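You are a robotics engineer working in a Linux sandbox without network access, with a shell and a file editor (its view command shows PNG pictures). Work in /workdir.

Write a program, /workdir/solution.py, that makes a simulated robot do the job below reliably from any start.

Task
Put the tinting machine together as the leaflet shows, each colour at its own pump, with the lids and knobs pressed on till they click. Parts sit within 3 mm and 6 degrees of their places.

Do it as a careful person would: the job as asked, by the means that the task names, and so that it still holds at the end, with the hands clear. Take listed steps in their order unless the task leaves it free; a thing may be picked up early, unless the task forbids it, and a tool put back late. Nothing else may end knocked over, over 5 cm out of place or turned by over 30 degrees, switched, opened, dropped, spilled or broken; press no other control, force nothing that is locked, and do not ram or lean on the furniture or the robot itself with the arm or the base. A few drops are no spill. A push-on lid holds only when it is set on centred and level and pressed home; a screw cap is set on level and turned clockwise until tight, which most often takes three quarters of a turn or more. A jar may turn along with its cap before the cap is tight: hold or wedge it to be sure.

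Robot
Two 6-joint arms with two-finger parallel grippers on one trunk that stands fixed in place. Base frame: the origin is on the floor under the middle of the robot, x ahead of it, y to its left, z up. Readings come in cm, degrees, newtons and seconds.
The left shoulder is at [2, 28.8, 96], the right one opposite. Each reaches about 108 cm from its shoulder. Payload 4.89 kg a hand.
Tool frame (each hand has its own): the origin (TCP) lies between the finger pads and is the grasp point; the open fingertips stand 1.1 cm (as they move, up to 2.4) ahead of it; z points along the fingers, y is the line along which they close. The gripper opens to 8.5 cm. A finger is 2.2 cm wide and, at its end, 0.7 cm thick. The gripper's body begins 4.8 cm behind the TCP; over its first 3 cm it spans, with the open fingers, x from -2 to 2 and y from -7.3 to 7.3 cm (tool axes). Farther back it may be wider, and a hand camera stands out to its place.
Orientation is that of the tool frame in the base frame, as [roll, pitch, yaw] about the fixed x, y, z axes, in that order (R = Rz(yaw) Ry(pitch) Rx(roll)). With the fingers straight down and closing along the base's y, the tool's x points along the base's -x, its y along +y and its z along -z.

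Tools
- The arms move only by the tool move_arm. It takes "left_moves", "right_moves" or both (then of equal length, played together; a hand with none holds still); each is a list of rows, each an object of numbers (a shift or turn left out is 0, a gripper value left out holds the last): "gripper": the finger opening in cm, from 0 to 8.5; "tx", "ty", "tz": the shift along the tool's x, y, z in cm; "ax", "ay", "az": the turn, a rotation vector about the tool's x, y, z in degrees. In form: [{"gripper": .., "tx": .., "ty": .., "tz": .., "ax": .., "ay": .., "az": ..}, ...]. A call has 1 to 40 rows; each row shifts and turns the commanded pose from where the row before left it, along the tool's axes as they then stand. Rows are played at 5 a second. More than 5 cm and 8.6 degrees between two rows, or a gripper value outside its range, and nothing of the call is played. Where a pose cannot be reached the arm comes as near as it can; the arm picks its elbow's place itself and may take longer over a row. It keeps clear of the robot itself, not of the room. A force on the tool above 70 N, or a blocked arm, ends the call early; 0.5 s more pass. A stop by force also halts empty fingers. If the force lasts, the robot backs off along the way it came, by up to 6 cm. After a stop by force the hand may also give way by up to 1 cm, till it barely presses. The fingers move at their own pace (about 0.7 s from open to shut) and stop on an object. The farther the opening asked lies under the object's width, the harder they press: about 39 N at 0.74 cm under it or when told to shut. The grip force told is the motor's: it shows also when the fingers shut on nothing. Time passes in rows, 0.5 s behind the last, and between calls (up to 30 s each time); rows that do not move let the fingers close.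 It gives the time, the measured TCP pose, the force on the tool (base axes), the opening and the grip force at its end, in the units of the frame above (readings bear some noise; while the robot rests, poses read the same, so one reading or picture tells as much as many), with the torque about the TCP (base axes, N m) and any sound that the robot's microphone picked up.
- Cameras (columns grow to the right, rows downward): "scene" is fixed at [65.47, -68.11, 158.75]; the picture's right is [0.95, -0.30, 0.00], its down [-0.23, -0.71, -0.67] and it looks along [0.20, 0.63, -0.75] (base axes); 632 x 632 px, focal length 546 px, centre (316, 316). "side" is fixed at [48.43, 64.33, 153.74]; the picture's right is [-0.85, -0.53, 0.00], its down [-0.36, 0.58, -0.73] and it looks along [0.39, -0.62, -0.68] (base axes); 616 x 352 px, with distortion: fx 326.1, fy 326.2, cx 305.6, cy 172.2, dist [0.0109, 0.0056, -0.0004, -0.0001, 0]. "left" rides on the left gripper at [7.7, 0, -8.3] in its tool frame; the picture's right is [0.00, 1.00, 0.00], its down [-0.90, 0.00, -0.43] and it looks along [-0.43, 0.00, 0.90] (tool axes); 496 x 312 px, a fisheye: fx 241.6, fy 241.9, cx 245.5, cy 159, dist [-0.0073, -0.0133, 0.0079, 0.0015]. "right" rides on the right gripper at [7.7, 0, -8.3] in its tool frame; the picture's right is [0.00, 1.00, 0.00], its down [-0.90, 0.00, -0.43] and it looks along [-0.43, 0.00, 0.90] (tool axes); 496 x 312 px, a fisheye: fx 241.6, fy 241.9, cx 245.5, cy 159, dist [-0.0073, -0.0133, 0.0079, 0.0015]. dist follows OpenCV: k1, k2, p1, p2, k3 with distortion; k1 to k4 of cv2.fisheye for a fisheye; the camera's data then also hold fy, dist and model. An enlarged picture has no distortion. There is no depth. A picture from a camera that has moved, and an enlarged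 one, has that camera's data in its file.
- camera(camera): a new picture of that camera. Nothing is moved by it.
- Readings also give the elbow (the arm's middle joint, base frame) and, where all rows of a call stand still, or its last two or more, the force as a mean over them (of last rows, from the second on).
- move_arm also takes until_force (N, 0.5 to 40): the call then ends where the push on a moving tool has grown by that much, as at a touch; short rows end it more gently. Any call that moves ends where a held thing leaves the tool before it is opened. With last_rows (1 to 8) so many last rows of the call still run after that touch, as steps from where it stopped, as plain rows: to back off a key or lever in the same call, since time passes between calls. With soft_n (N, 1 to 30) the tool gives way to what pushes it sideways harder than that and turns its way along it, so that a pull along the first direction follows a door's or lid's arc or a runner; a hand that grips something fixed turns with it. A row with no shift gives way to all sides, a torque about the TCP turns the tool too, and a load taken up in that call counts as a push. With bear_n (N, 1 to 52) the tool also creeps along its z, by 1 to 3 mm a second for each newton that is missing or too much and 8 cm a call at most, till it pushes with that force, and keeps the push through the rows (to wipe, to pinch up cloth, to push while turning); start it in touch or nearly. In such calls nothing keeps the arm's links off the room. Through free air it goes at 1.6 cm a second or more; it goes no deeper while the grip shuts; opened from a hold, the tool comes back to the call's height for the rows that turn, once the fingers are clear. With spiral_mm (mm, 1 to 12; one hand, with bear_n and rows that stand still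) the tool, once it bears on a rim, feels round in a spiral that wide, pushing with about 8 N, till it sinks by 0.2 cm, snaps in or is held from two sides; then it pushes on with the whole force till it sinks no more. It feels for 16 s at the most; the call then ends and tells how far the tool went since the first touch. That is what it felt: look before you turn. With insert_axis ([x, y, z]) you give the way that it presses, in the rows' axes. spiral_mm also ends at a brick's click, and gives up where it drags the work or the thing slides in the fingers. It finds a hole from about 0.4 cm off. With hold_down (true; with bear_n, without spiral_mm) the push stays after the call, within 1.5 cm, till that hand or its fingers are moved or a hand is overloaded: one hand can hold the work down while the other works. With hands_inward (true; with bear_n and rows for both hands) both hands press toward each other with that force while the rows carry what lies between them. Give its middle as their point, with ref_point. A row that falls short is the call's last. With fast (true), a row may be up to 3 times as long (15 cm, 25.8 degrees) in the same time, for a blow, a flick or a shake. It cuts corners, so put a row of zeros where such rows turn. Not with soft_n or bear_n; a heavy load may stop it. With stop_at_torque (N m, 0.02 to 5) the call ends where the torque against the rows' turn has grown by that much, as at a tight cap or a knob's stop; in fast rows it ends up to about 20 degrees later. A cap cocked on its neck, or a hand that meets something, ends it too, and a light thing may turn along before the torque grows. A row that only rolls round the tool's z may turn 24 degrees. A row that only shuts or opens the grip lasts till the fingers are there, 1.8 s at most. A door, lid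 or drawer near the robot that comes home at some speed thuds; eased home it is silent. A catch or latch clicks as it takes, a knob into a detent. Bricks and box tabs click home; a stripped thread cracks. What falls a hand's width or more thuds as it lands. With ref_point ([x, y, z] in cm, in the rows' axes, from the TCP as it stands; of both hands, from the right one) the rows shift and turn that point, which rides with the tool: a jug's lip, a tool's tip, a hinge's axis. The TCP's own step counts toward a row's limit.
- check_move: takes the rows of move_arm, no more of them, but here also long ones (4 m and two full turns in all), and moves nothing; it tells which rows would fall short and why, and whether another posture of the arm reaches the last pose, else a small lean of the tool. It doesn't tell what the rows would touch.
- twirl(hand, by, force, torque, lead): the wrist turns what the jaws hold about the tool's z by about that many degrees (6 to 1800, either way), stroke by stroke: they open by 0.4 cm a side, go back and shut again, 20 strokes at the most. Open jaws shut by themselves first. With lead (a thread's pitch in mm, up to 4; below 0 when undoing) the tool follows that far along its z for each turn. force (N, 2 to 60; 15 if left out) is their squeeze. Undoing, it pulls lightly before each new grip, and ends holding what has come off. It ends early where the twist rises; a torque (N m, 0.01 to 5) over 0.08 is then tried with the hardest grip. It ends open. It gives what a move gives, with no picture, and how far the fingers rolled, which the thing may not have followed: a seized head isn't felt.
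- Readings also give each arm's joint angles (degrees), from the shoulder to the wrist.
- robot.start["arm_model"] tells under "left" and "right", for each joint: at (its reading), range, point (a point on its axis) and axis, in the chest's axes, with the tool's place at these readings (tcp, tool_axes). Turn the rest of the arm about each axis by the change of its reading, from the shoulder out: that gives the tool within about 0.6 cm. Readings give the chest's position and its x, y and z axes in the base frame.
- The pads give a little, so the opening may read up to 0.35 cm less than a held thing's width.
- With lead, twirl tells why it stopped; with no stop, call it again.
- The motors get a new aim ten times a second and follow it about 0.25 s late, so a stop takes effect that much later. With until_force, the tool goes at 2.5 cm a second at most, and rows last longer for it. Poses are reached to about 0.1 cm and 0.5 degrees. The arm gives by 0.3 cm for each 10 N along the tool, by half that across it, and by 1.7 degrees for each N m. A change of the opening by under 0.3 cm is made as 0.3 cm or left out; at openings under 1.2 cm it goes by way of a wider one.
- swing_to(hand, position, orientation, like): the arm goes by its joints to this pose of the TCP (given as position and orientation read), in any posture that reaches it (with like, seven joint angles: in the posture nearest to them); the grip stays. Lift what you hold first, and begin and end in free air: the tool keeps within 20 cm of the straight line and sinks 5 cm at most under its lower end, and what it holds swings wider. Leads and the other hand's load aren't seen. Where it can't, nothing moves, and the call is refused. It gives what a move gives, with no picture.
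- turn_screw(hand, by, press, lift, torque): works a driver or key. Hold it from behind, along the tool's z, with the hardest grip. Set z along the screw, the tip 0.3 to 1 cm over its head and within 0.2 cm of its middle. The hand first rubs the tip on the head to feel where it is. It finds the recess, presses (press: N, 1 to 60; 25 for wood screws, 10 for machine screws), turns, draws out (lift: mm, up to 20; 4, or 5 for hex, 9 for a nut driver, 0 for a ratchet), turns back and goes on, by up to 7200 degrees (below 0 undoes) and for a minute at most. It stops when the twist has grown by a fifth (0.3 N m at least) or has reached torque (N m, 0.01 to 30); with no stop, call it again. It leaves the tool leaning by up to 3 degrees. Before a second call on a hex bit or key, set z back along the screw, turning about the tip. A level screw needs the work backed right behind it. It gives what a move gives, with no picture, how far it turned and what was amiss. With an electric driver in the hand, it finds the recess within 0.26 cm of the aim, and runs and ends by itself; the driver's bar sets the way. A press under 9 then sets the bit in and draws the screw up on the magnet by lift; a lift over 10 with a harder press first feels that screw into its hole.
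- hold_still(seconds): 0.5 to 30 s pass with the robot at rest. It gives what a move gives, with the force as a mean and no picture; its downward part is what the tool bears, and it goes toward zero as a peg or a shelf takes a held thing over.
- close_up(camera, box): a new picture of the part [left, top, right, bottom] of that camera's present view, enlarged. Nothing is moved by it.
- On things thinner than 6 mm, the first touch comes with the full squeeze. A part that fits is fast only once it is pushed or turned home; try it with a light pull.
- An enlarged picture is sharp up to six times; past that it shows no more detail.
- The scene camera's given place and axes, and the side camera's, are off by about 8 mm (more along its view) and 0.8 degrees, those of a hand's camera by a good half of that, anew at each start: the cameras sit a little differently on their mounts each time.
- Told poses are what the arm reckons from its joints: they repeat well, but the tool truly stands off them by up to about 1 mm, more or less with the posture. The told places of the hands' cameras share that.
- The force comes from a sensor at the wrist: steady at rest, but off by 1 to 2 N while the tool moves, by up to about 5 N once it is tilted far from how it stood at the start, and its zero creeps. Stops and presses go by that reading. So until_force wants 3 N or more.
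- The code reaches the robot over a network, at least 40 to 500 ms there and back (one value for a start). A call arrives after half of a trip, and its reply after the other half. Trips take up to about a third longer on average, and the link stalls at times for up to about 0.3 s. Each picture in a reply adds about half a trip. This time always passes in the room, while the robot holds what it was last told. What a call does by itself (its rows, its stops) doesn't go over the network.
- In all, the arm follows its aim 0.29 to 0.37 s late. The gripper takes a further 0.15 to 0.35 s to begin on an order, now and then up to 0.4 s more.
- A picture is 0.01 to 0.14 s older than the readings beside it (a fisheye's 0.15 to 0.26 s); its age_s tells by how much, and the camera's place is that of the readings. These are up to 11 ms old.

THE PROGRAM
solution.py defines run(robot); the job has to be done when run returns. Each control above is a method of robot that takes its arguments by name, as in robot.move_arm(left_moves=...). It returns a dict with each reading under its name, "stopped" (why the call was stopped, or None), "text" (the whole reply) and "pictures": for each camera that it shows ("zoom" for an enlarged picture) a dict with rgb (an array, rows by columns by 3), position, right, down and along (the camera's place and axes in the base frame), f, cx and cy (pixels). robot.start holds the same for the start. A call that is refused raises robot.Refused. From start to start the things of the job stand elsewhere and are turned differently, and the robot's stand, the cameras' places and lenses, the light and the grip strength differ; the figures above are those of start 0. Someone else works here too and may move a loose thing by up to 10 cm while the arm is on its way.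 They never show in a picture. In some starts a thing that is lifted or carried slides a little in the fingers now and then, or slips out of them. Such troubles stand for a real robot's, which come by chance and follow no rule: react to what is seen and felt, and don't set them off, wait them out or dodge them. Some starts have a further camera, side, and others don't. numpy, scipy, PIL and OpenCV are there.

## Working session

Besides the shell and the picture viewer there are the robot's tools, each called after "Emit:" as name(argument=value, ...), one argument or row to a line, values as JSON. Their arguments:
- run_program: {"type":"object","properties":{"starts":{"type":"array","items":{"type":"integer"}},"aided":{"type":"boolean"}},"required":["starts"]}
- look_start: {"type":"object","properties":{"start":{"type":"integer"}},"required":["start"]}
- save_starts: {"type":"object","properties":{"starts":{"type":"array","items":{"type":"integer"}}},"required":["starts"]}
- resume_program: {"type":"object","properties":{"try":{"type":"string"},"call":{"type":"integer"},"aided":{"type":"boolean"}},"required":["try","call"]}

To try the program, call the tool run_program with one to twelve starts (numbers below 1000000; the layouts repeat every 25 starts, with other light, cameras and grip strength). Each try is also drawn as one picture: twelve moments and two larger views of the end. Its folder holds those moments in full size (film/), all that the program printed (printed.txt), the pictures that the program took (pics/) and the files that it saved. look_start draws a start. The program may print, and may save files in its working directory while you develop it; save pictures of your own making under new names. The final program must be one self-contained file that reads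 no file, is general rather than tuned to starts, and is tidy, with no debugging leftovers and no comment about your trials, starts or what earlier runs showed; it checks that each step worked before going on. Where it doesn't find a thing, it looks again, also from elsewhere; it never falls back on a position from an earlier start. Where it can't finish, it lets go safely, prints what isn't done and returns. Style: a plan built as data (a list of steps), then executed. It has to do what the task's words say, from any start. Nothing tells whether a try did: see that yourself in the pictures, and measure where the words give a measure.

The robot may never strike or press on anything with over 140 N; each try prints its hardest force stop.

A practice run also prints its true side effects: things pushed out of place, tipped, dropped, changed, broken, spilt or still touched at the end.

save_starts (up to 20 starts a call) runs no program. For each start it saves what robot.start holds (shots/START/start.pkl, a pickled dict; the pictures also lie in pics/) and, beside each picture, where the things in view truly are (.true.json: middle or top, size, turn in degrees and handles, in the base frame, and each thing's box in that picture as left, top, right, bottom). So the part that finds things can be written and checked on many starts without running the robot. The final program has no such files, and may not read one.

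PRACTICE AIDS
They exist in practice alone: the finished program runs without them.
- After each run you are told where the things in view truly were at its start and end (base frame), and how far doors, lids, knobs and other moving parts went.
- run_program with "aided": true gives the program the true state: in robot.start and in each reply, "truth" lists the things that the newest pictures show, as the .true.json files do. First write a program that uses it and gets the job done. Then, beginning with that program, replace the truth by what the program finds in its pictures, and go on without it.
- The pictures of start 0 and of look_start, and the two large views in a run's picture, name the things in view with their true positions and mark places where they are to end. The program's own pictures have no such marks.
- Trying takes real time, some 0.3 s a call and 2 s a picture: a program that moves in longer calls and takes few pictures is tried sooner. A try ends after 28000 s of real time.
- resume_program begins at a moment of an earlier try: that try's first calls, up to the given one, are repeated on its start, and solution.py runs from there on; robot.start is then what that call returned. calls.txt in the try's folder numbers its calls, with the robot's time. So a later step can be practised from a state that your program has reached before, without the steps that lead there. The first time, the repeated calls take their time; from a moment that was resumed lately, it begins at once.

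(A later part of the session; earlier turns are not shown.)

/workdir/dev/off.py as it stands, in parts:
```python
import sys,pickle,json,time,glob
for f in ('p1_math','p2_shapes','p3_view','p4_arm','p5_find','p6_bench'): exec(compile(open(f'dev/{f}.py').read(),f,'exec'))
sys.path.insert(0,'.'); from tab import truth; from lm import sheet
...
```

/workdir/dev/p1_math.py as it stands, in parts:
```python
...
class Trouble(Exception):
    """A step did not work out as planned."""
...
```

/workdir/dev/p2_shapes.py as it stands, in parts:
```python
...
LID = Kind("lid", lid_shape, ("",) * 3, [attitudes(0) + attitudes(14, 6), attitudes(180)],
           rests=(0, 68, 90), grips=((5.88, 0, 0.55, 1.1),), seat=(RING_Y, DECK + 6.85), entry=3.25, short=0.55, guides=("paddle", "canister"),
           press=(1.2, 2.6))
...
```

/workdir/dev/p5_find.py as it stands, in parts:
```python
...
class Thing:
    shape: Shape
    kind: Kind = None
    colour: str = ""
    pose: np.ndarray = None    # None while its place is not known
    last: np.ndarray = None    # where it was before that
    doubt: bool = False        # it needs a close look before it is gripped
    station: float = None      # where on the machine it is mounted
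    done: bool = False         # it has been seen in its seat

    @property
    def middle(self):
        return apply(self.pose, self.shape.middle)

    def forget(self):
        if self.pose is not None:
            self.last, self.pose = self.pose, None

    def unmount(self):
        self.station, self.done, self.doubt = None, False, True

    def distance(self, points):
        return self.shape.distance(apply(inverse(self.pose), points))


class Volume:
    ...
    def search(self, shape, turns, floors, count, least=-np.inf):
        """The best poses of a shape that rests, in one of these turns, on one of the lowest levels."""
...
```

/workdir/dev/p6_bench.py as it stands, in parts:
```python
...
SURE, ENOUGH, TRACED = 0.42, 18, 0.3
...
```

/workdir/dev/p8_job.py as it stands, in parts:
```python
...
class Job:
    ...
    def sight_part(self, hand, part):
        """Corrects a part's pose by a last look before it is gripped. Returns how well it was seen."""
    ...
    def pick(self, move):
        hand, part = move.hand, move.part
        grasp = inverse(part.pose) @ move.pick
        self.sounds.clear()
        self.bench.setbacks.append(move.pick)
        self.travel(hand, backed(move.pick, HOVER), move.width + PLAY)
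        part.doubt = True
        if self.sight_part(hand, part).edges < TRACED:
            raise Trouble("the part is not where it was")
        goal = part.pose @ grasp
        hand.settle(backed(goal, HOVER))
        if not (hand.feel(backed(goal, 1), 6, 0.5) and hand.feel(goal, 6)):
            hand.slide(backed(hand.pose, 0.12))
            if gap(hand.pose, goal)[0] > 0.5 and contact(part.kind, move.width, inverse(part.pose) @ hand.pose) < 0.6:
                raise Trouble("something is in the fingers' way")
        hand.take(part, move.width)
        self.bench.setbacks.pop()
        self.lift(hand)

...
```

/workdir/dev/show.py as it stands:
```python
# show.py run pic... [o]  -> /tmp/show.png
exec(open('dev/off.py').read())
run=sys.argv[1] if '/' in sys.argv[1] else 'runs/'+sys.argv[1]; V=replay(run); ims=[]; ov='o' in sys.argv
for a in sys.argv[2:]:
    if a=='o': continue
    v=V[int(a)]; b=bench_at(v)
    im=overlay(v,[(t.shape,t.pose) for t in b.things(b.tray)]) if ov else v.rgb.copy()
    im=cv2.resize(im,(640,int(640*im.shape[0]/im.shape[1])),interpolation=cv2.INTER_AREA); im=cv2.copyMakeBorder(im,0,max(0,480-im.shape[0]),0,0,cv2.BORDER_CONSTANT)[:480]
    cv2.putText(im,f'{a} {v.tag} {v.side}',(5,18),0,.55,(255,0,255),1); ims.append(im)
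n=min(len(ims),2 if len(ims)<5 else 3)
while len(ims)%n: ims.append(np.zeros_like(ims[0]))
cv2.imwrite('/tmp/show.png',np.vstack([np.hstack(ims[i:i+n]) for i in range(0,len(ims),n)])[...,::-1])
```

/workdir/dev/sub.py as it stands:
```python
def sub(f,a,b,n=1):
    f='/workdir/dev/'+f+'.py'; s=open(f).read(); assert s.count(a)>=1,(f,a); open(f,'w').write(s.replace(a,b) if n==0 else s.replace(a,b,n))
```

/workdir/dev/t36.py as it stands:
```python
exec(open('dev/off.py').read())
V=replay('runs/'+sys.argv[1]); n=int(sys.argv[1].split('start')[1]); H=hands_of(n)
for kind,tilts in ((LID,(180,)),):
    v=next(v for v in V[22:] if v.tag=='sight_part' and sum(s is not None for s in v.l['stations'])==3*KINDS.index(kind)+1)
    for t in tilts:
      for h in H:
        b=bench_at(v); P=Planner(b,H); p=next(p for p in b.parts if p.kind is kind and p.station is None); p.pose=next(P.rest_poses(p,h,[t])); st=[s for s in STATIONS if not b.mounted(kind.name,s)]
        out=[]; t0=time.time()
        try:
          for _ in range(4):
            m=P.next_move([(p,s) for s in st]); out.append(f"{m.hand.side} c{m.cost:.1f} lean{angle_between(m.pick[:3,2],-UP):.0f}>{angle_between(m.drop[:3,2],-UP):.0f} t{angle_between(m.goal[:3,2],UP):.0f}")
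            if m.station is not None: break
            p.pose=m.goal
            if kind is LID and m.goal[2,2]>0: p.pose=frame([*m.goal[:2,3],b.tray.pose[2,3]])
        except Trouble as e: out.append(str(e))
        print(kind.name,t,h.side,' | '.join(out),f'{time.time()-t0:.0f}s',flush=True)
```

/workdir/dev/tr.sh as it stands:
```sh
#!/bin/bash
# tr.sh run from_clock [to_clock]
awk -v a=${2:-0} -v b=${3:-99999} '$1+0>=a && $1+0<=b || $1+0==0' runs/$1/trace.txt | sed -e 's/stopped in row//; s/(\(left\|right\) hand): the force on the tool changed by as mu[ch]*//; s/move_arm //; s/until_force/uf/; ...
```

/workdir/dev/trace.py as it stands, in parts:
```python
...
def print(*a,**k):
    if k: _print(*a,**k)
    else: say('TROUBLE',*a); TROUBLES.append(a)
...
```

```bash
cd /workdir; W=150 dev/tr.sh 021_start143 915 1012; echo; W=170 dev/tr.sh 021_start140 1140 1365 | grep -v "short\|seat moved\|'uf'"
```

```text
 916.7 {'uf': 6} STOP 6 F [-0.4, -0.8, 1.4] at [83.01, -8.08, 91.47]
 916.7 short -0.02 True {'search': False} F [-0.4 -0.8 1.4] lateral [-0.01 0.03]
 920.4 mounted yellow plunger True e0.76 p1.00 ev29 off [0. -0.03 0.07] tilt 0.6 err [-0.06 -0.02 0.05] tilt 0.1/0 pic 102
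 920.4 pick blue plunger [96.5 -9. 84.3] t0 right cost 8.4 w2.38 th20 lean20 station 9.0
 925.8 hover e0.22 p0.97 ev1 moved [0. 0. 0.] err [0.01 -0.03 0.05] tilt 0.0/0 pic 103
 925.8 TROUBLE mount plunger 3 of 3: the part is not where it was
 925.8 free hands [('left', None, 6.04), ('right', None, 4.03)]
 928.0 locate blue plunger [96.51 -9.03 84.25]
 934.9 located [96.48 -9.04 84.24] err [-0.02 -0.04 0.04] tilt 0.0/0 pic 106
 934.9 pick blue plunger [96.5 -9. 84.2] t0 right cost 13.0 w2.38 th20 lean20 station 9.0
 946.1 hover e0.24 p1.00 ev2 moved [0. 0. 0.] err [-0.02 -0.04 0.04] tilt 0.0/0 pic 107
 946.1 TROUBLE mount plunger 3 of 3: the part is not where it was
 946.1 free hands [('left', None, 6.0), ('right', None, 3.99)]
 948.3 locate blue plunger [96.48 -9.04 84.24]
 955.1 located [96.48 -9.03 84.23] err [-0.02 -0.03 0.03] tilt 0.0/0 pic 110
 955.1 pick blue plunger [96.5 -9. 84.2] t0 right cost 17.6 w2.38 th20 lean20 station 9.0
 974.1 hover e0.25 p1.00 ev2 moved [0. 0. 0.] err [-0.02 -0.03 0.03] tilt 0.0/0 pic 111
 974.1 TROUBLE mount plunger 3 of 3: the part is not where it was
 974.1 free hands [('left', None, 6.0), ('right', None, 4.03)]
 976.3 locate blue plunger [96.48 -9.03 84.23]
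 983.1 located [96.45 -9.04 84.24] err [-0.05 -0.04 0.04] tilt 0.0/0 pic 114
 983.1 pick blue plunger [96.4 -9. 84.2] t0 right cost 22.3 w2.38 th20 lean20 station 9.0
1009.2 hover e0.00 p0.85 ev0 moved [0. 0. 0.] err [-0.05 -0.04 0.04] tilt 0.0/0 pic 115
1009.2 TROUBLE mount plunger 3 of 3: the part is not where it was
1009.2 free hands [('left', None, 6.0), ('right', None, 3.99)]
1011.4 locate blue plunger [96.45 -9.04 84.24]

1152.5 mounted red plunger True e0.77 p1.00 ev29 off [0. -0.04 -0.03] tilt 0.4 err [0.06 -0.02 0.08] tilt 0.1/0 pic 128
1152.5 pick yellow plunger [88.6 -27.2 84.2] t0 right cost 2.3 w2.38 th10 lean10 station 0.0
1157.4 hover e0.64 p1.00 ev43 moved [-0.06 -0.04 0. ] err [0.06 -0.03 0.02] tilt 0.0/0 pic 129
1166.1 width 2.4 F [0.4 0.2 0.5]
1171.1 {} STOP 11 (right hand): the held thing left the tool; the comm heard thud F [1.0, -0.3, 0.0] at [84.58, -7.72, 105.25]
1171.1 TROUBLE mount plunger 2 of 3: the part slipped out
1171.1 free hands [('left', None, 6.0), ('right', 'yellow plunger', 1.39)]
1173.4 locate yellow plunger [84.85 -7.67 83.02]
1179.9 located [84.01 -9.74 81.98] err [0.01 -0.04 0.08] tilt 84.0/84 pic 132
1179.9 pick yellow plunger [84. -9.7 82. ] t84 right cost 15.2 w1.28 th-90 lean11 station None
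1196.4 hover e0.71 p1.00 ev51 moved [-0.02 -0.01 0.04] err [-0.01 -0.05 0.12] tilt 83.8/84 pic 133
1207.8 width 1.27 F [0.6 -1. -0.1]
1223.7 set down [75.7 -13.48 81.58] t84
1223.7 locate yellow plunger [75.7 -16.66 82.02]
1232.2 located [76.23 -16.6 81.98] err [0.03 0. 0.08] tilt 84.0/84 pic 136
1232.2 pick yellow plunger [76.2 -16.6 82. ] t84 right cost 6.6 w2.38 th30 lean54 station 0.0
1239.3 hover e0.74 p1.00 ev52 moved [-0.01 -0.07 0.05] err [0.01 -0.06 0.13] tilt 83.6/84 pic 137
1249.6 width 2.35 F [-0.9 -2.3 0.3]
1258.4 hold e0.47 p1.00 ev29 foot moved [0.06 0.03 -0.02] swung 0.1 err [0.01 -0.03 0.02] tilt 0.0/0 pic 138
1278.7 mounted yellow plunger True e0.72 p1.00 ev26 off [0.02 -0.03 0.02] tilt 0.5 err [-0.03 -0.02 0.07] tilt 0.1/0 pic 139
1278.7 pick blue plunger [96.1 -2.9 81.4] t79 right cost 21.5 w2.38 th-100 lean23 station None
1303.9 hover e0.69 p1.00 ev48 moved [0.03 -0.02 0.07] err [0.05 -0.06 0.1 ] tilt 79.8/80 pic 140
1314.1 width 2.4 F [1.1 -0.6 0.5]
1331.5 set down [78.02 -14.44 81.58] t84
1331.5 locate blue plunger [75.74 -16.8 82.03]
1338.4 located [75.43 -16.39 81.94] err [0.03 0.01 0.04] tilt 84.4/84 pic 143
1338.4 pick blue plunger [75.4 -16.4 81.9] t84 right cost 7.3 w2.38 th30 lean54 station 9.0
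1345.7 hover e0.71 p1.00 ev51 moved [-0.03 -0.02 0.03] err [0. -0.01 0.07] tilt 84.1/84 pic 144
1355.6 width 2.35 F [-0.2 -0.9 -0.1]
1359.8 {} STOP 7 (right hand): the held thing left the tool; the comma heard thud F [0.1, -0.8, 0.3] at [73.43, -18.15, 102.01]
1359.8 TROUBLE mount plunger 3 of 3: the part slipped out
1359.8 free hands [('left', None, 6.0), ('right', 'blue plunger', 1.39)]
1361.0 {} STOP None heard thud, thud, thud, thud F [0.6, -0.2, 0.2] at [40.23, 52.6, 115.84]
1362.1 locate blue plunger [75.95 -15.77 83.02]
```

```bash
cd /workdir; python dev/show.py 021_start143 103 107 111 115 o
```

```text
(no output)
```

View /tmp/show.png

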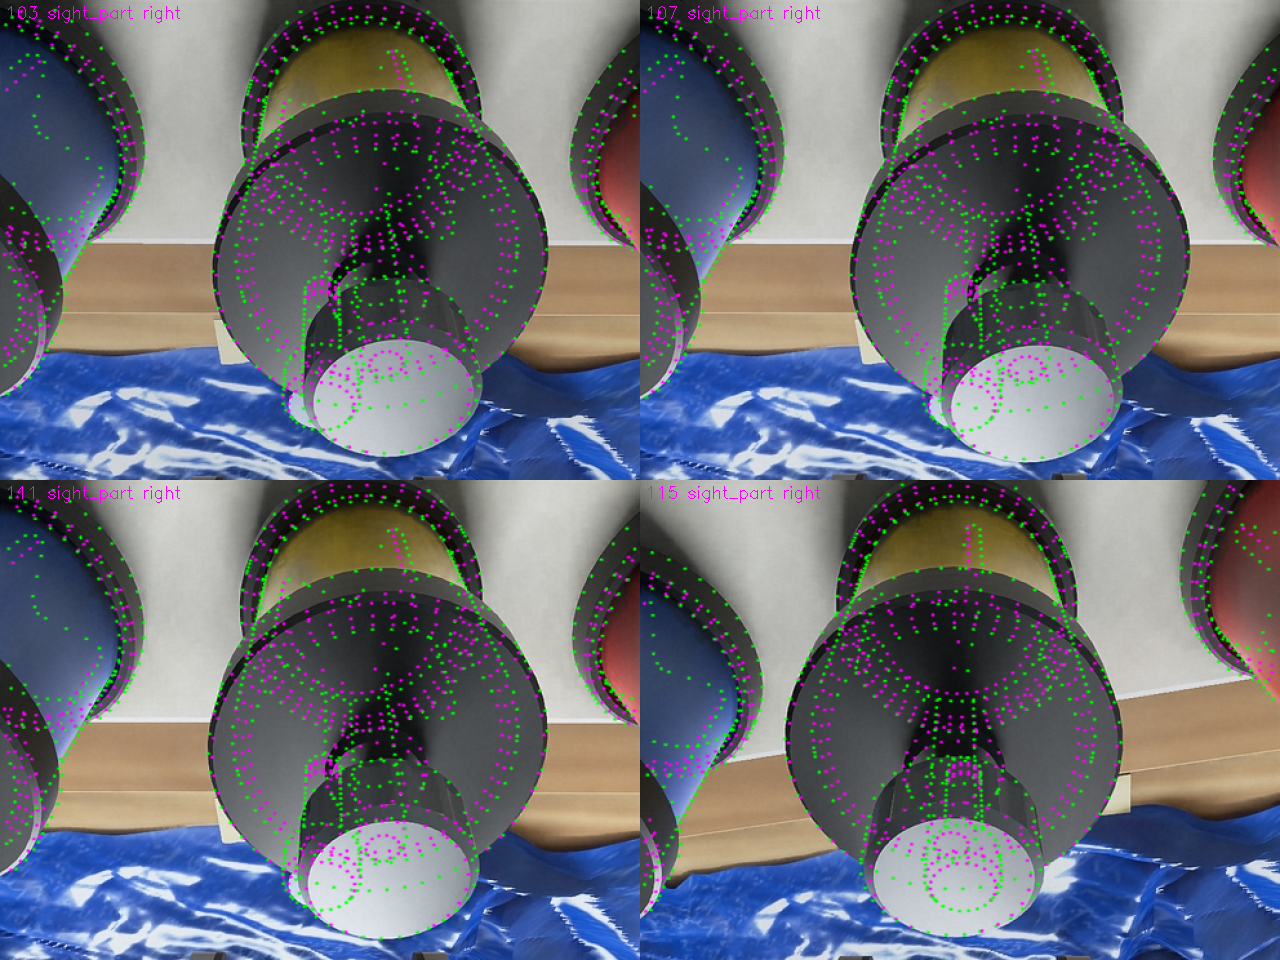

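```bash
cd /workdir; python - <<'E'
exec(open('dev/sub.py').read())
sub('p2_shapes',"rests=(0, 68, 90)","rests=(0, 69)")
sub('p8_job','''        if self.sight_part(hand, part).edges < TRACED:
            raise Trouble("the part is not where it was")
''','''        if self.sight_part(hand, part).edges < TRACED and np.linalg.norm(part.middle - part.missed) > 0.5:
            part.missed = part.middle    # if it is found here again, it was only hidden
            raise Trouble("the part is not seen where it was")
''')
sub('p5_find','''    doubt: bool = False ''','''    missed: np.ndarray = 0     # where a hand that came for it did not see it
    doubt: bool = False ''')
import glob,re,numpy as np,collections
S=collections.defaultdict(list)
for f in sorted(glob.glob('runs/019*/trace.txt')+glob.glob('runs/02*/trace.txt')):
    last=''
    for l in open(f):
        if ' pick ' in l: last=re.search('canister|paddle|lid|knob|plunger',l)[0]
        for k,pat in (('hold',r' hold e(\S+)'),('hover',r' hover e(\S+)'),('Me',r' Me (\S+)')):
            m=re.search(pat,l)
            if m: S[k,last].append(float(m[1]))
for k in sorted(S): print(k,len(S[k]),np.sort(S[k])[:9],np.median(S[k]))
E
python dev/t36.py 020_start135;  python dev/t36.py 021_start145; python dev/t36.py 021_start143
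```

```text
('Me', 'canister') 72 [0.44 0.46 0.48 0.52 0.54 0.57 0.58 0.58 0.58] 0.64
('Me', 'knob') 52 [0.   0.47 0.5  0.5  0.5  0.5  0.52 0.52 0.52] 0.58
('Me', 'lid') 56 [0.45 0.47 0.48 0.49 0.49 0.5  0.5  0.51 0.51] 0.57
('Me', 'paddle') 65 [0.   0.   0.49 0.5  0.52 0.53 0.54 0.54 0.55] 0.59
('Me', 'plunger') 60 [0.47 0.47 0.5  0.5  0.5  0.5  0.51 0.51 0.51] 0.555
('hold', 'canister') 72 [0.39 0.43 0.47 0.48 0.48 0.48 0.48 0.48 0.49] 0.59
('hold', 'knob') 52 [0.41 0.45 0.45 0.48 0.48 0.49 0.5  0.52 0.53] 0.585
('hold', 'lid') 56 [0.38 0.4  0.41 0.42 0.43 0.43 0.43 0.43 0.44] 0.48
('hold', 'paddle') 65 [0.44 0.46 0.48 0.48 0.48 0.48 0.49 0.49 0.5 ] 0.56
('hold', 'plunger') 60 [0.46 0.47 0.49 0.49 0.51 0.51 0.51 0.52 0.52] 0.6
('hover', 'canister') 93 [0.02 0.03 0.05 0.44 0.46 0.46 0.46 0.47 0.48] 0.63
('hover', 'knob') 63 [0.44 0.45 0.48 0.51 0.51 0.52 0.53 0.53 0.53] 0.58
('hover', 'lid') 95 [0.02 0.03 0.39 0.43 0.45 0.46 0.46 0.46 0.46] 0.59
('hover', 'paddle') 88 [0.52 0.53 0.53 0.54 0.55 0.55 0.55 0.55 0.56] 0.665
('hover', 'plunger') 64 [0.   0.22 0.23 0.24 0.24 0.25 0.4  0.41 0.45] 0.625
lid 180 left left c15.6 lean60>51 t69 | left c4.8 lean10>10 t0 8s
lid 180 right right c4.1 lean20>20 t180 | left c15.6 lean60>51 t69 | left c4.8 lean10>10 t0 14s
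lid 180 left left c15.6 lean60>51 t69 | left c3.9 lean10>10 t0 3s
lid 180 right right c6.5 lean40>40 t180 | left c15.6 lean60>51 t69 | left c3.9 lean10>10 t0 9s
lid 180 left left c17.6 lean60>51 t69 | left c6.1 lean30>30 t0 3s
lid 180 right right c9.0 lean40>40 t180 | left c17.6 lean60>51 t69 | left c6.1 lean30>30 t0 7s
```

```bash
cd /workdir; ls; ls dev; cat dev/FAULTS; wc -l dev/p*.py; cat dev/mk.sh
```

```text
__pycache__
dev
lm.py
mont.py
pics
runs
shots
solution.py
start0
tab.py
FAULTS
base0.py
cols.pkl
dims.py
exp1.py
exp_base.py
fitdims.py
mk.sh
off.py
p1_math.py
p2_shapes.py
p3_view.py
p4_arm.py
p5_find.py
p6_bench.py
p7_plan.py
p8_job.py
par.sh
show.py
sub.py
survey0.py
survey1.py
survey2.py
t10.py
t11.py
t12.py
t13.py
t14.py
t15.py
t16.py
t2.py
t20.py
t21.py
t22.py
t23.py
t24.py
t25.py
t26.py
t27.py
t28.py
t29.py
t3.py
t30.py
t31.py
t32.py
t33.py
t34.py
t35.py
t36.py
t37.py
t4.py
t5.py
t6.py
t7.py
t8.py
t9.py
t_ik.py
tr.sh
trace.py
worlds
dict(where=['lift'],most=0,p=0,flips=[dict(canister=90,lid=108,knob=140,plunger=84),dict(canister=170,lid=108,paddle=90,knob=48),dict(canister=90,lid=108,plunger=178)])
   95 dev/p1_math.py
  284 dev/p2_shapes.py
  215 dev/p3_view.py
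  209 dev/p4_arm.py
  158 dev/p5_find.py
  212 dev/p6_bench.py
  209 dev/p7_plan.py
  441 dev/p8_job.py
 1823 total
#!/bin/bash
# mk.sh [trace]: builds solution.py
cd /workdir/dev; cat p1_math.py p2_shapes.py p3_view.py p4_arm.py p5_find.py p6_bench.py p7_plan.py p8_job.py > ../solution.py
[ -n "$1" ] && cat trace.py >> ../solution.py
python -m py_compile ../solution.py && python -m pyflakes ../solution.py 2>/dev/null; wc -l ../solution.py
```

```bash
cd /workdir; cat dev/p8_job.py
```

```text
# ------------------------------------------------------------------ the job

AROUND = np.array([[-14, -9, 17], [-3, 0, 19], [-14, 9, 17]])    # places to look at a thing from


class Job:
    def __init__(self, robot):
        self.sounds = []    # what was heard since the hand set out for the last part
        self.hands = [Hand(robot, side, self.sounds) for side in SIDES]
        self.bench = Bench()
        self.planner = Planner(self.bench, self.hands)
        self.scans = 0

    # -------------------------------------------------------------- getting about

    def park(self, hand):
        """Draws a hand back to its own side, out of the other's way."""
        rest = frame(hand.chain.base * [1, 1.25, 1] + [34, 0, 20], leaning(0, 0))
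        if gap(hand.pose, rest)[0] > 2:
            hand.play(self.bench.way(hand, rest, hand.width), rest=0)

    def travel(self, hand, goal, width=None):
        for other in self.hands:
            if other is not hand:
                self.park(other)
        if not hand.play(self.bench.way(hand, goal, hand.width if width is None else width), grip=width) or hand.lost():
            raise Trouble("the part slipped out" if hand.lost() else "the hand was stopped on its way")

    def look(self, hand, eye, target, half_angle=32, azimuth=0, lean=0):
        """Takes the empty hand's camera to a place, or as near as it gets, for a picture of the target."""
        for pose in hand.viewpoints(np.array(eye, float), target, azimuth, lean)[:200]:
            if self.bench.slack(hand, pose[None], 8.5)[0] > 1.0:
                self.travel(hand, pose, 8.5)
                return hand.picture(target, half_angle)
        raise Trouble("no place to look from")

    def nearest_hand(self, point):
        return min(self.hands, key=lambda hand: np.linalg.norm(hand.chain.base - point))

    # -------------------------------------------------------------- finding the things

    def find_machine(self):
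        """Looks for the machine from high above, from one place after another."""
        machine, (low, high) = self.bench.machine, WORK_AREA
        x, z = (low[0] + high[0]) / 2, high[2] + 24
        for y in (-4, 18, -24):
            target = np.array([x, y, low[2] + 8])
            view = self.look(self.nearest_hand(target), [x - 15, y, z], target, 36)
            turns = turn(np.outer(np.arange(0, 360, 8), UP))
            _, pose = Volume([view], low, high, 1.0).search(machine.shape, turns, 12, 1)[0]
            pose = fit(machine.shape, pose, [view], (1.2, 1, 0.8, 0.6, 0.4, 0.3, 0.2, 0.1), [3, 3, 3, 1, 1, 8])
            if likeness(machine.shape, pose, [view]).edges > 0.35:
                return frame(pose[:3, 3], axes_from(UP, pose[:3, 0]))
        raise Trouble("the machine was not found")

    def scan(self, hand):
        """Pictures of a hand's half of the bench, from other places each time."""
        middle = (self.bench.machine if self.bench.tray.pose is None else self.bench.tray).pose[:3, 3]
        side, stagger = np.sign(hand.chain.base[1]), self.scans * 3.7 % 10
        rows = zip(side * (np.arange(5, 56, 10) - stagger), itertools.cycle(((-14, 0), (-3, 7))))
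        return [self.look(hand, middle + [eye, y, 32], middle + [aim, y, 1]) for y, (eye, aim) in rows]

    def survey(self):
        """Finds the machine, calibrates the cameras on it, and finds the tray and the parts."""
        bench, machine = self.bench, self.bench.machine
        machine.pose = self.find_machine()
        bench.floor = machine.pose[2, 3] + TALLEST
        centre, close, wide = apply(machine.pose, UP), [], []
        for hand in reversed(self.hands):
            side = np.sign(hand.chain.base[1])
            close += [self.look(hand, centre + offset, centre, 34, azimuth, lean) for offset, azimuth, lean in (
                ([-4, 12 * side, 24], -60 * side, 5), ([-3, 3 * side, 25], 0, -10), ([-20, 0, 20], 0, 32),
                ([-7, -9 * side, 24], 45 * side, 10))]
            wide += self.scan(hand)
        calibrate([hand.camera for hand in self.hands], machine, close)
        if likeness(machine.shape, machine.pose, close).edges < 0.35:
            raise Trouble("the pictures of the machine do not agree")
        bench.read_colours(close)
        bench.find_tray(close + wide)
        bench.find_parts(close + wide, *bench.tray.pose[:2, 3] + PARTS_AREA)
        if any(part.pose is None for part in bench.parts):
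            self.search_everywhere()
        bench.floor = bench.table

    def locate_machine(self):
        bench, machine = self.bench, self.bench.machine
        pose = self.find_machine()
        centre = apply(pose, UP)
        views = [self.look(self.nearest_hand(centre), centre + offset, centre, 34) for offset in AROUND * [1, 1, 1.5]]
        bench.move_machine(fit(machine.shape, pose, views, (0.8, 0.6) + COARSE, (2, 2, 1, 1, 1, 8)))
        machine.doubt = False

    def search_everywhere(self):
        self.scans += 1
        views = [view for hand in self.hands for view in self.scan(hand)]
        self.bench.forget_absent(views)
        self.bench.find_parts(views, *self.bench.tray.pose[:2, 3] + PARTS_AREA, rise=ON_DECK)

    def search_near(self, point, radius):
        """Looks again at the parts within so many cm of a point."""
        bench, hand = self.bench, self.nearest_hand(point)
        target = np.r_[point[:2], max(point[2], bench.table + 2)]
        views = [self.look(hand, target + offset + 0.6 * radius * UP, target, min(13 + 1.5 * radius, 35))
                 for offset in AROUND]
        bench.forget_absent(views)
        rise = ON_LIDS if bench.machine.distance(target[None])[0] < radius - 3 else ON_DECK
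        bench.find_parts(views, point[:2] - radius - 5, point[:2] + radius + 5, rise)

    def search_seats(self, part):
        """Looks whether a part has dropped into a free seat near the place where it was last."""
        for station in self.bench.free_stations(part):
            seat = part.kind.seat_pose(self.bench.machine.pose, station)
            middle = apply(seat, part.shape.middle)
            if np.linalg.norm((middle - apply(part.last, part.shape.middle))[:2]) < 4.5:
                views = [self.look(self.nearest_hand(middle), middle + offset, middle, 20) for offset in AROUND]
                for spin in SPINS[:9:3]:
                    part.pose = frame(seat[:3, 3], axes_from(seat[:3, 2], part.last[:3, 0] + [1e-3, 0, 0])) @ spin
                    if self.seated(part, views):
                        part.station = station
                        return True
                part.pose = None
        return False

    def locate(self, part):
        """Looks for a part around the place where it was last, in ever wider circles, and for any other
        that is then missed."""
        wanted = [other for other in self.bench.parts if other is part or other.pose is not None]
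        part.forget()
        if part.last is not None and self.search_seats(part):
            return
        for radius in (3, 13) if part.last is not None else ():
            self.search_near(apply(part.last, part.shape.middle), radius)
            if all(other.pose is not None for other in wanted):
                break
        else:
            self.search_everywhere()
        if part.pose is None:
            raise Trouble(f"a {part.kind.name} was not found")

    # -------------------------------------------------------------- measuring

    def sight_part(self, hand, part):
        """Corrects a part's pose by a last look before it is gripped. Returns how well it was seen."""
        view, others = hand.picture(part.middle, 26), self.bench.near(part.middle, 12, part, self.bench.tray)
        spread = LEVEL if self.bench.stands_on_tray(part) else (0.12, 0.12, 0.12, 1.5, 1.5, 3)
        pose = fit(part.shape, part.pose, [view], COARSE[1:], spread, others)
        like = likeness(part.shape, pose, [view], others)
        if like.edges > TRACED:
            part.pose = pose
        return like

    def sight_hold(self, hand, view):
        """Corrects how the part sits in the hand. A slide or a swing is believed only if it fits clearly better
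        than the hold as it was taken. Returns how well the part was seen."""
        part, taken, found = hand.holding, hand.pose @ hand.taken, []
        axis, pinch = taken[:3, 2], apply(hand.pose, [0, 0, fingertip(hand.width) - 0.7])
        pivot = frame(taken[:3, 3] + axis * np.dot(pinch - taken[:3, 3], axis),
                      axes_from(axis, np.cross(hand.pose[:3, 1], axis)))
        for spread, slide, swing in [(HELD, 0, 0), *itertools.product([SLID], (0, -0.5, 0.5, -1.1, -1.8), (0, -12, 12))]:
            start = pivot @ frame(slide * UP, turn([0, swing, 0]))
            pose = fit(part.shape, start @ inverse(pivot) @ taken, [view], COARSE[2:], spread, pivot=start)
            like = likeness(part.shape, pose, [view])
            chance = 1 if spread == HELD else 0.9 * np.exp(-(angle_between(pose[:3, 2], axis) / 28) ** 2)
            found.append((chance * like.evidence / like.length, like, pose))
        _, like, pose = max(found, key=lambda row: row[0])
        if like.edges > TRACED:
            part.pose, hand.held = pose, inverse(hand.pose) @ pose
        return like

    def sight_machine(self, hand, views):
        """Corrects the machine's place, with a further picture if these miss it. Returns its pose as they show it."""
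        bench, machine = self.bench, self.bench.machine
        others = bench.near(machine.middle, 15, machine, bench.tray)
        for again in (False, True):
            views = [hand.picture(machine.middle, 40)] if again else views
            pose = fit(machine.shape, machine.pose, views, COARSE, (0.5, 0.5, 0.1, 0.15, 0.15, 2), others)
            if likeness(machine.shape, pose, views, others).edges > TRACED:
                bench.move_machine(pose)
                return pose
        machine.doubt = True
        raise Trouble("the machine is not where it was")

    def sight_seat(self, hand, view, station):
        """The pose that the held part has in its seat, as this picture shows the machine and the part's guides,
        and how far to the side of that it has to enter."""
        bench, kind, pose = self.bench, hand.holding.kind, self.sight_machine(hand, [view])
        seat, centres = kind.seat_pose(pose, station), []
        for guide in (bench.mounted(name, station) for name in kind.guides):
            place = fit(guide.shape, shifted(guide.pose, UP * (pose[2, 3] - bench.machine.pose[2, 3])), [view], FINE,
                        (0.1, 0.1, 0.03, 0.3, 0.3, 4), bench.near(guide.middle, 15, guide, bench.tray))
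            seat[:2, 3] = apply(place, guide.shape.height * UP)[:2]
            centres.append(seat[:3, 3].copy())
        return seat, centres[0] - centres[-1] if centres else np.zeros(3)

    def seated(self, part, views):
        """Whether pictures show a mounted part in its seat."""
        others = self.bench.near(part.middle, 15, part, self.bench.tray)
        pose = fit(part.shape, part.pose, views, COARSE[1:], (0.12, 0.12, 0.5, 2, 2, 10), others)
        like = likeness(part.shape, pose, views, others)
        return (like.edges > TRACED and like.paint > 0.08
                and gap(pose, part.pose)[0] < 0.5 and angle_between(pose[:3, 2], UP) < 5)

    # -------------------------------------------------------------- handling

    def pick(self, move):
        hand, part = move.hand, move.part
        grasp = inverse(part.pose) @ move.pick
        self.sounds.clear()
        self.bench.setbacks.append(move.pick)
        self.travel(hand, backed(move.pick, HOVER), move.width + PLAY)
        part.doubt = True
        if self.sight_part(hand, part).edges < TRACED and np.linalg.norm(part.middle - part.missed) > 0.5:
            part.missed = part.middle    # if it is found here again, it was only hidden
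            raise Trouble("the part is not seen where it was")
        goal = part.pose @ grasp
        hand.settle(backed(goal, HOVER))
        if not (hand.feel(backed(goal, 1), 6, 0.5) and hand.feel(goal, 6)):
            hand.slide(backed(hand.pose, 0.12))
            if gap(hand.pose, goal)[0] > 0.5 and contact(part.kind, move.width, inverse(part.pose) @ hand.pose) < 0.6:
                raise Trouble("something is in the fingers' way")
        hand.take(part, move.width)
        self.bench.setbacks.pop()
        self.lift(hand)

    def lift(self, hand):
        """Raises the held part straight up till it is clear of everything."""
        rises = np.arange(2, 11.0)
        points = apply(hand.holding.pose, hand.holding.shape.skin) + rises[:, None, None] * UP
        clear = self.bench.room(points, hand.holding).min(1) > 0.3
        hand.feel(shifted(hand.pose, rises[np.argmax(clear)] * UP), 25, 0.5)

    def line_up(self, hand, station, tool):
        """Holds the part over its seat and looks at both. Returns the tool's pose that seats it,
        and how far to the side of that it enters."""
        part = hand.holding
        rise = part.kind.entry + ABOVE
        for _ in range(3):
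            seat = part.kind.seat_pose(self.bench.machine.pose, station)
            self.travel(hand, shifted(hand.tool_for(seat, tool), rise * UP))
            view = hand.picture(seat[:3, 3] + (rise - 0.5) * UP, 36)
            if self.sight_hold(hand, view).edges < TRACED:
                raise Trouble("the part is not seen in the hand")
            seat, aside = self.sight_seat(hand, view, station)
            tool = hand.tool_for(seat, tool)
            if self.bench.slack(hand, np.array([tool, shifted(tool, rise * UP)]), hand.width, part).min() < -0.35:
                tool = self.planner.leave(hand, [seat], rise).drop
                if tool is None:
                    break
            elif gap(hand.pose, tool)[1] < 6:
                return tool, aside
        raise Trouble("the part sits badly in the hand")

    def thread(self, hand, tool, aside, search):
        """Lowers the held part toward its seat, feeling round for the way in if asked. A part that clicks is left
        just above its catch. Returns whether it is in."""
        kind = hand.holding.kind
        hand.slide(shifted(tool, aside + (kind.entry + ABOVE) * UP), 1.0)
        hand.slide(shifted(tool, aside + (kind.entry + 0.5) * UP), 1.0)
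        hand.settle(shifted(tool, aside + (kind.entry + 0.5) * UP))
        entered = hand.feel(shifted(tool, aside + max(kind.entry - 1.3, 0.4) * UP), 5)
        if not entered and search:
            hand.play(np.empty((0, 4, 4)), bear_n=9, spiral_mm=4, insert_axis=(-hand.pose[2, :3]).tolist())
            tool, entered = shifted(hand.pose, (tool[2, 3] - hand.pose[2, 3]) * UP - aside), True
        if entered and hand.feel(shifted(tool, 0.35 * UP), 10, 0.4):
            if not kind.press:
                hand.feel(shifted(tool, -0.35 * UP), 6)
            elif hand.pose[2, 3] - tool[2, 3] > 0.47:
                hand.feel(shifted(tool, 0.15 * UP), 6)
        return hand.pose[2, 3] - tool[2, 3] < kind.short or self.clicked()

    def insert(self, move):
        hand, part, tool = move.hand, move.part, move.drop
        for attempt in range(4):
            tool, aside = self.line_up(hand, move.station, tool)
            if self.thread(hand, tool, aside, search=attempt > 0):
                break
            hand.feel(shifted(hand.pose, (tool[2, 3] + part.kind.entry + ABOVE - hand.pose[2, 3]) * UP), 25, 0.5)
        else:
            raise Trouble("the part does not go in")
        hand.let_go()
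        seat = part.kind.seat_pose(self.bench.machine.pose, move.station)
        part.pose, part.station = frame(seat[:3, 3], axes_from(seat[:3, 2], part.pose[:3, 0])), move.station
        hand.slide(backed(hand.pose, HOVER), 1.0)

    def set_down(self, move):
        hand, part, tool = move.hand, move.part, move.hand.tool_for(move.goal, move.drop)
        self.travel(hand, shifted(tool, 2.5 * UP))
        hand.feel(shifted(tool, -0.8 * UP), 4)
        hand.let_go()
        part.doubt = True
        hand.slide(backed(hand.pose, HOVER), 1.0)

    def put_aside(self, hand):
        """Sets the held part down in a way that it can rest in, or else in any way."""
        part = hand.holding
        self.lift(hand)
        for tilts in (part.kind.rests, (0, 90), (30, 60, 120, 150, 180)):
            move = self.planner.leave(hand, self.planner.rest_poses(part, hand, tilts))
            if np.isfinite(move.cost):
                return self.set_down(move)
        raise Trouble("no place to set the part down")

    def clicked(self):
        return "snap" in str(self.sounds)

    def press(self, hand, part):
        """Presses a part home with the fingertips in one stroke, then harder, until it clicks."""
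        cost, tool = self.planner.pressing(hand, part)
        if np.isinf(cost):
            raise Trouble("no room to press")
        self.travel(hand, shifted(tool, 2.5 * UP), part.kind.press[1])
        hand.settle(shifted(tool, 1.0 * UP))
        give = unit(-UP - tool[:3, 2] * tool[2, 2])    # the arm gives this way under an upright force
        touch = shifted(tool, 0.15 * UP)
        hand.play(np.r_[straight(hand.pose, touch, 5), straight(touch, shifted(touch, 1.7 * give), 9)], until_force=38)
        if not self.clicked():
            hand.feel(shifted(hand.pose, 2.4 * give), 20)
        if not self.clicked():
            hand.play(np.empty((0, 4, 4)), rest=10, bear_n=50)
        hand.slide(shifted(tool, 3 * UP), 1.0)
        hand.slide(backed(tool, HOVER), 1.0, grip=6)
        if not self.clicked():
            part.station, part.doubt = None, False
            raise Trouble("it does not click")

    def check(self, hand, part):
        """Makes sure that a mounted part is in its seat, with a second look if the first leaves doubt."""
        views = [hand.picture(part.middle, 30)]
        for offset in (None, [-14, 9, 15], [-12, -9, 17]):
            if offset:
                views = views[1:] + [self.look(hand, part.middle + offset, part.middle, 20)]
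            if self.seated(part, views):
                return
        part.unmount()
        raise Trouble(f"a {part.kind.name} is not in its seat")

    def secure(self, hand, part):
        """Checks a part that has been put in its seat, and presses it home if it is one that clicks."""
        self.check(hand, part)
        if part.kind.press and not self.clicked():
            self.press(hand, part)
            self.check(hand, part)
        part.done = True

    def advance(self, loose):
        """Mounts one of these parts, or sets it down for a better grip. What lies on the machine goes first."""
        loose = [part for part in loose if self.bench.over_deck(part.middle)] or loose
        move = self.planner.next_move([(part, station) for part in loose for station in self.bench.free_stations(part)])
        self.pick(move)
        if move.station is None:
            self.set_down(move)
        else:
            self.insert(move)
            self.secure(move.hand, move.part)

    def mount(self, kind, count):
        """Goes on until so many parts of a kind are mounted."""
        parts = [part for part in self.bench.parts if part.kind is kind]
        for _ in range(16):
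            if self.bench.machine.doubt:
                self.locate_machine()
            if sum(part.done for part in parts) >= count:
                return
            placed = [part for part in parts if part.station is not None and not part.done]
            loose = [part for part in parts if part.station is None]
            unsure = [part for part in loose if part.pose is None or part.doubt]
            if placed:
                self.secure(self.nearest_hand(placed[0].middle), placed[0])
            elif unsure:
                self.locate(unsure[0])
            else:
                self.advance(loose)
        raise Trouble("no grip was found that mounts it")

    def inspect(self):
        """A last look at the parts on top, which also vouch for those under them. What an earlier look found out of
        its seat is mounted again first."""
        for kind in KINDS:
            self.mount(kind, 3)
        centre = apply(self.bench.machine.pose, 8 * UP)
        hand = self.nearest_hand(centre)
        views = [self.look(hand, centre + offset, centre, 34) for offset in AROUND * [1, 1, 1.2]]
        self.sight_machine(hand, views)
        for part in self.bench.parts:
            if part.kind in (LID, KNOB, PLUNGER) and not self.seated(part, views):
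                self.check(hand, part)

    def free_hands(self):
        """After a trouble: sets down what is held, or looks for what was lost, and backs away."""
        for hand in self.hands:
            hand.play(np.empty((0, 4, 4)))
            part = hand.holding
            if hand.lost():
                hand.holding, part.doubt = None, True
                part.pose = shifted(part.pose, (self.bench.table + 3 - part.middle[2]) * UP)
            elif part:
                self.put_aside(hand)
            if self.bench.slack(hand, hand.pose[None], hand.width)[0] < 1:
                hand.feel(backed(hand.pose, 4), 25, 0.5)

    def withdraw(self):
        for hand in self.hands:
            self.park(hand)


@dataclass
class Step:
    name: str
    action: object
    arguments: tuple = ()
    attempts: int = 6


PLAN = ([Step("survey the bench", Job.survey, attempts=3)]
        + [Step(f"mount {kind.name} {count} of 3", Job.mount, (kind, count)) for kind in KINDS for count in (1, 2, 3)]
        + [Step("inspect the machine", Job.inspect, attempts=4), Step("take the hands away", Job.withdraw, attempts=2)])


def attempt(job, step, refused):
    """Carries out a step, freeing the hands and trying again after a trouble. Returns whether it is done."""
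    for count in range(step.attempts):
        try:
            if count:
                job.free_hands()
            step.action(job, *step.arguments)
            return True
        except (Trouble, refused) as trouble:
            print(f"{step.name}: {trouble}")
    return False


def run(robot):
    job = Job(robot)
    for index, step in enumerate(PLAN):
        if not attempt(job, step, robot.Refused):
            attempt(job, Step("let go", Job.free_hands, attempts=2), robot.Refused)
            undone = PLAN[index:-1] if attempt(job, PLAN[-1], robot.Refused) else PLAN[index:]
            print("Not done:", "; ".join(step.name for step in undone) or "nothing")
            return
```

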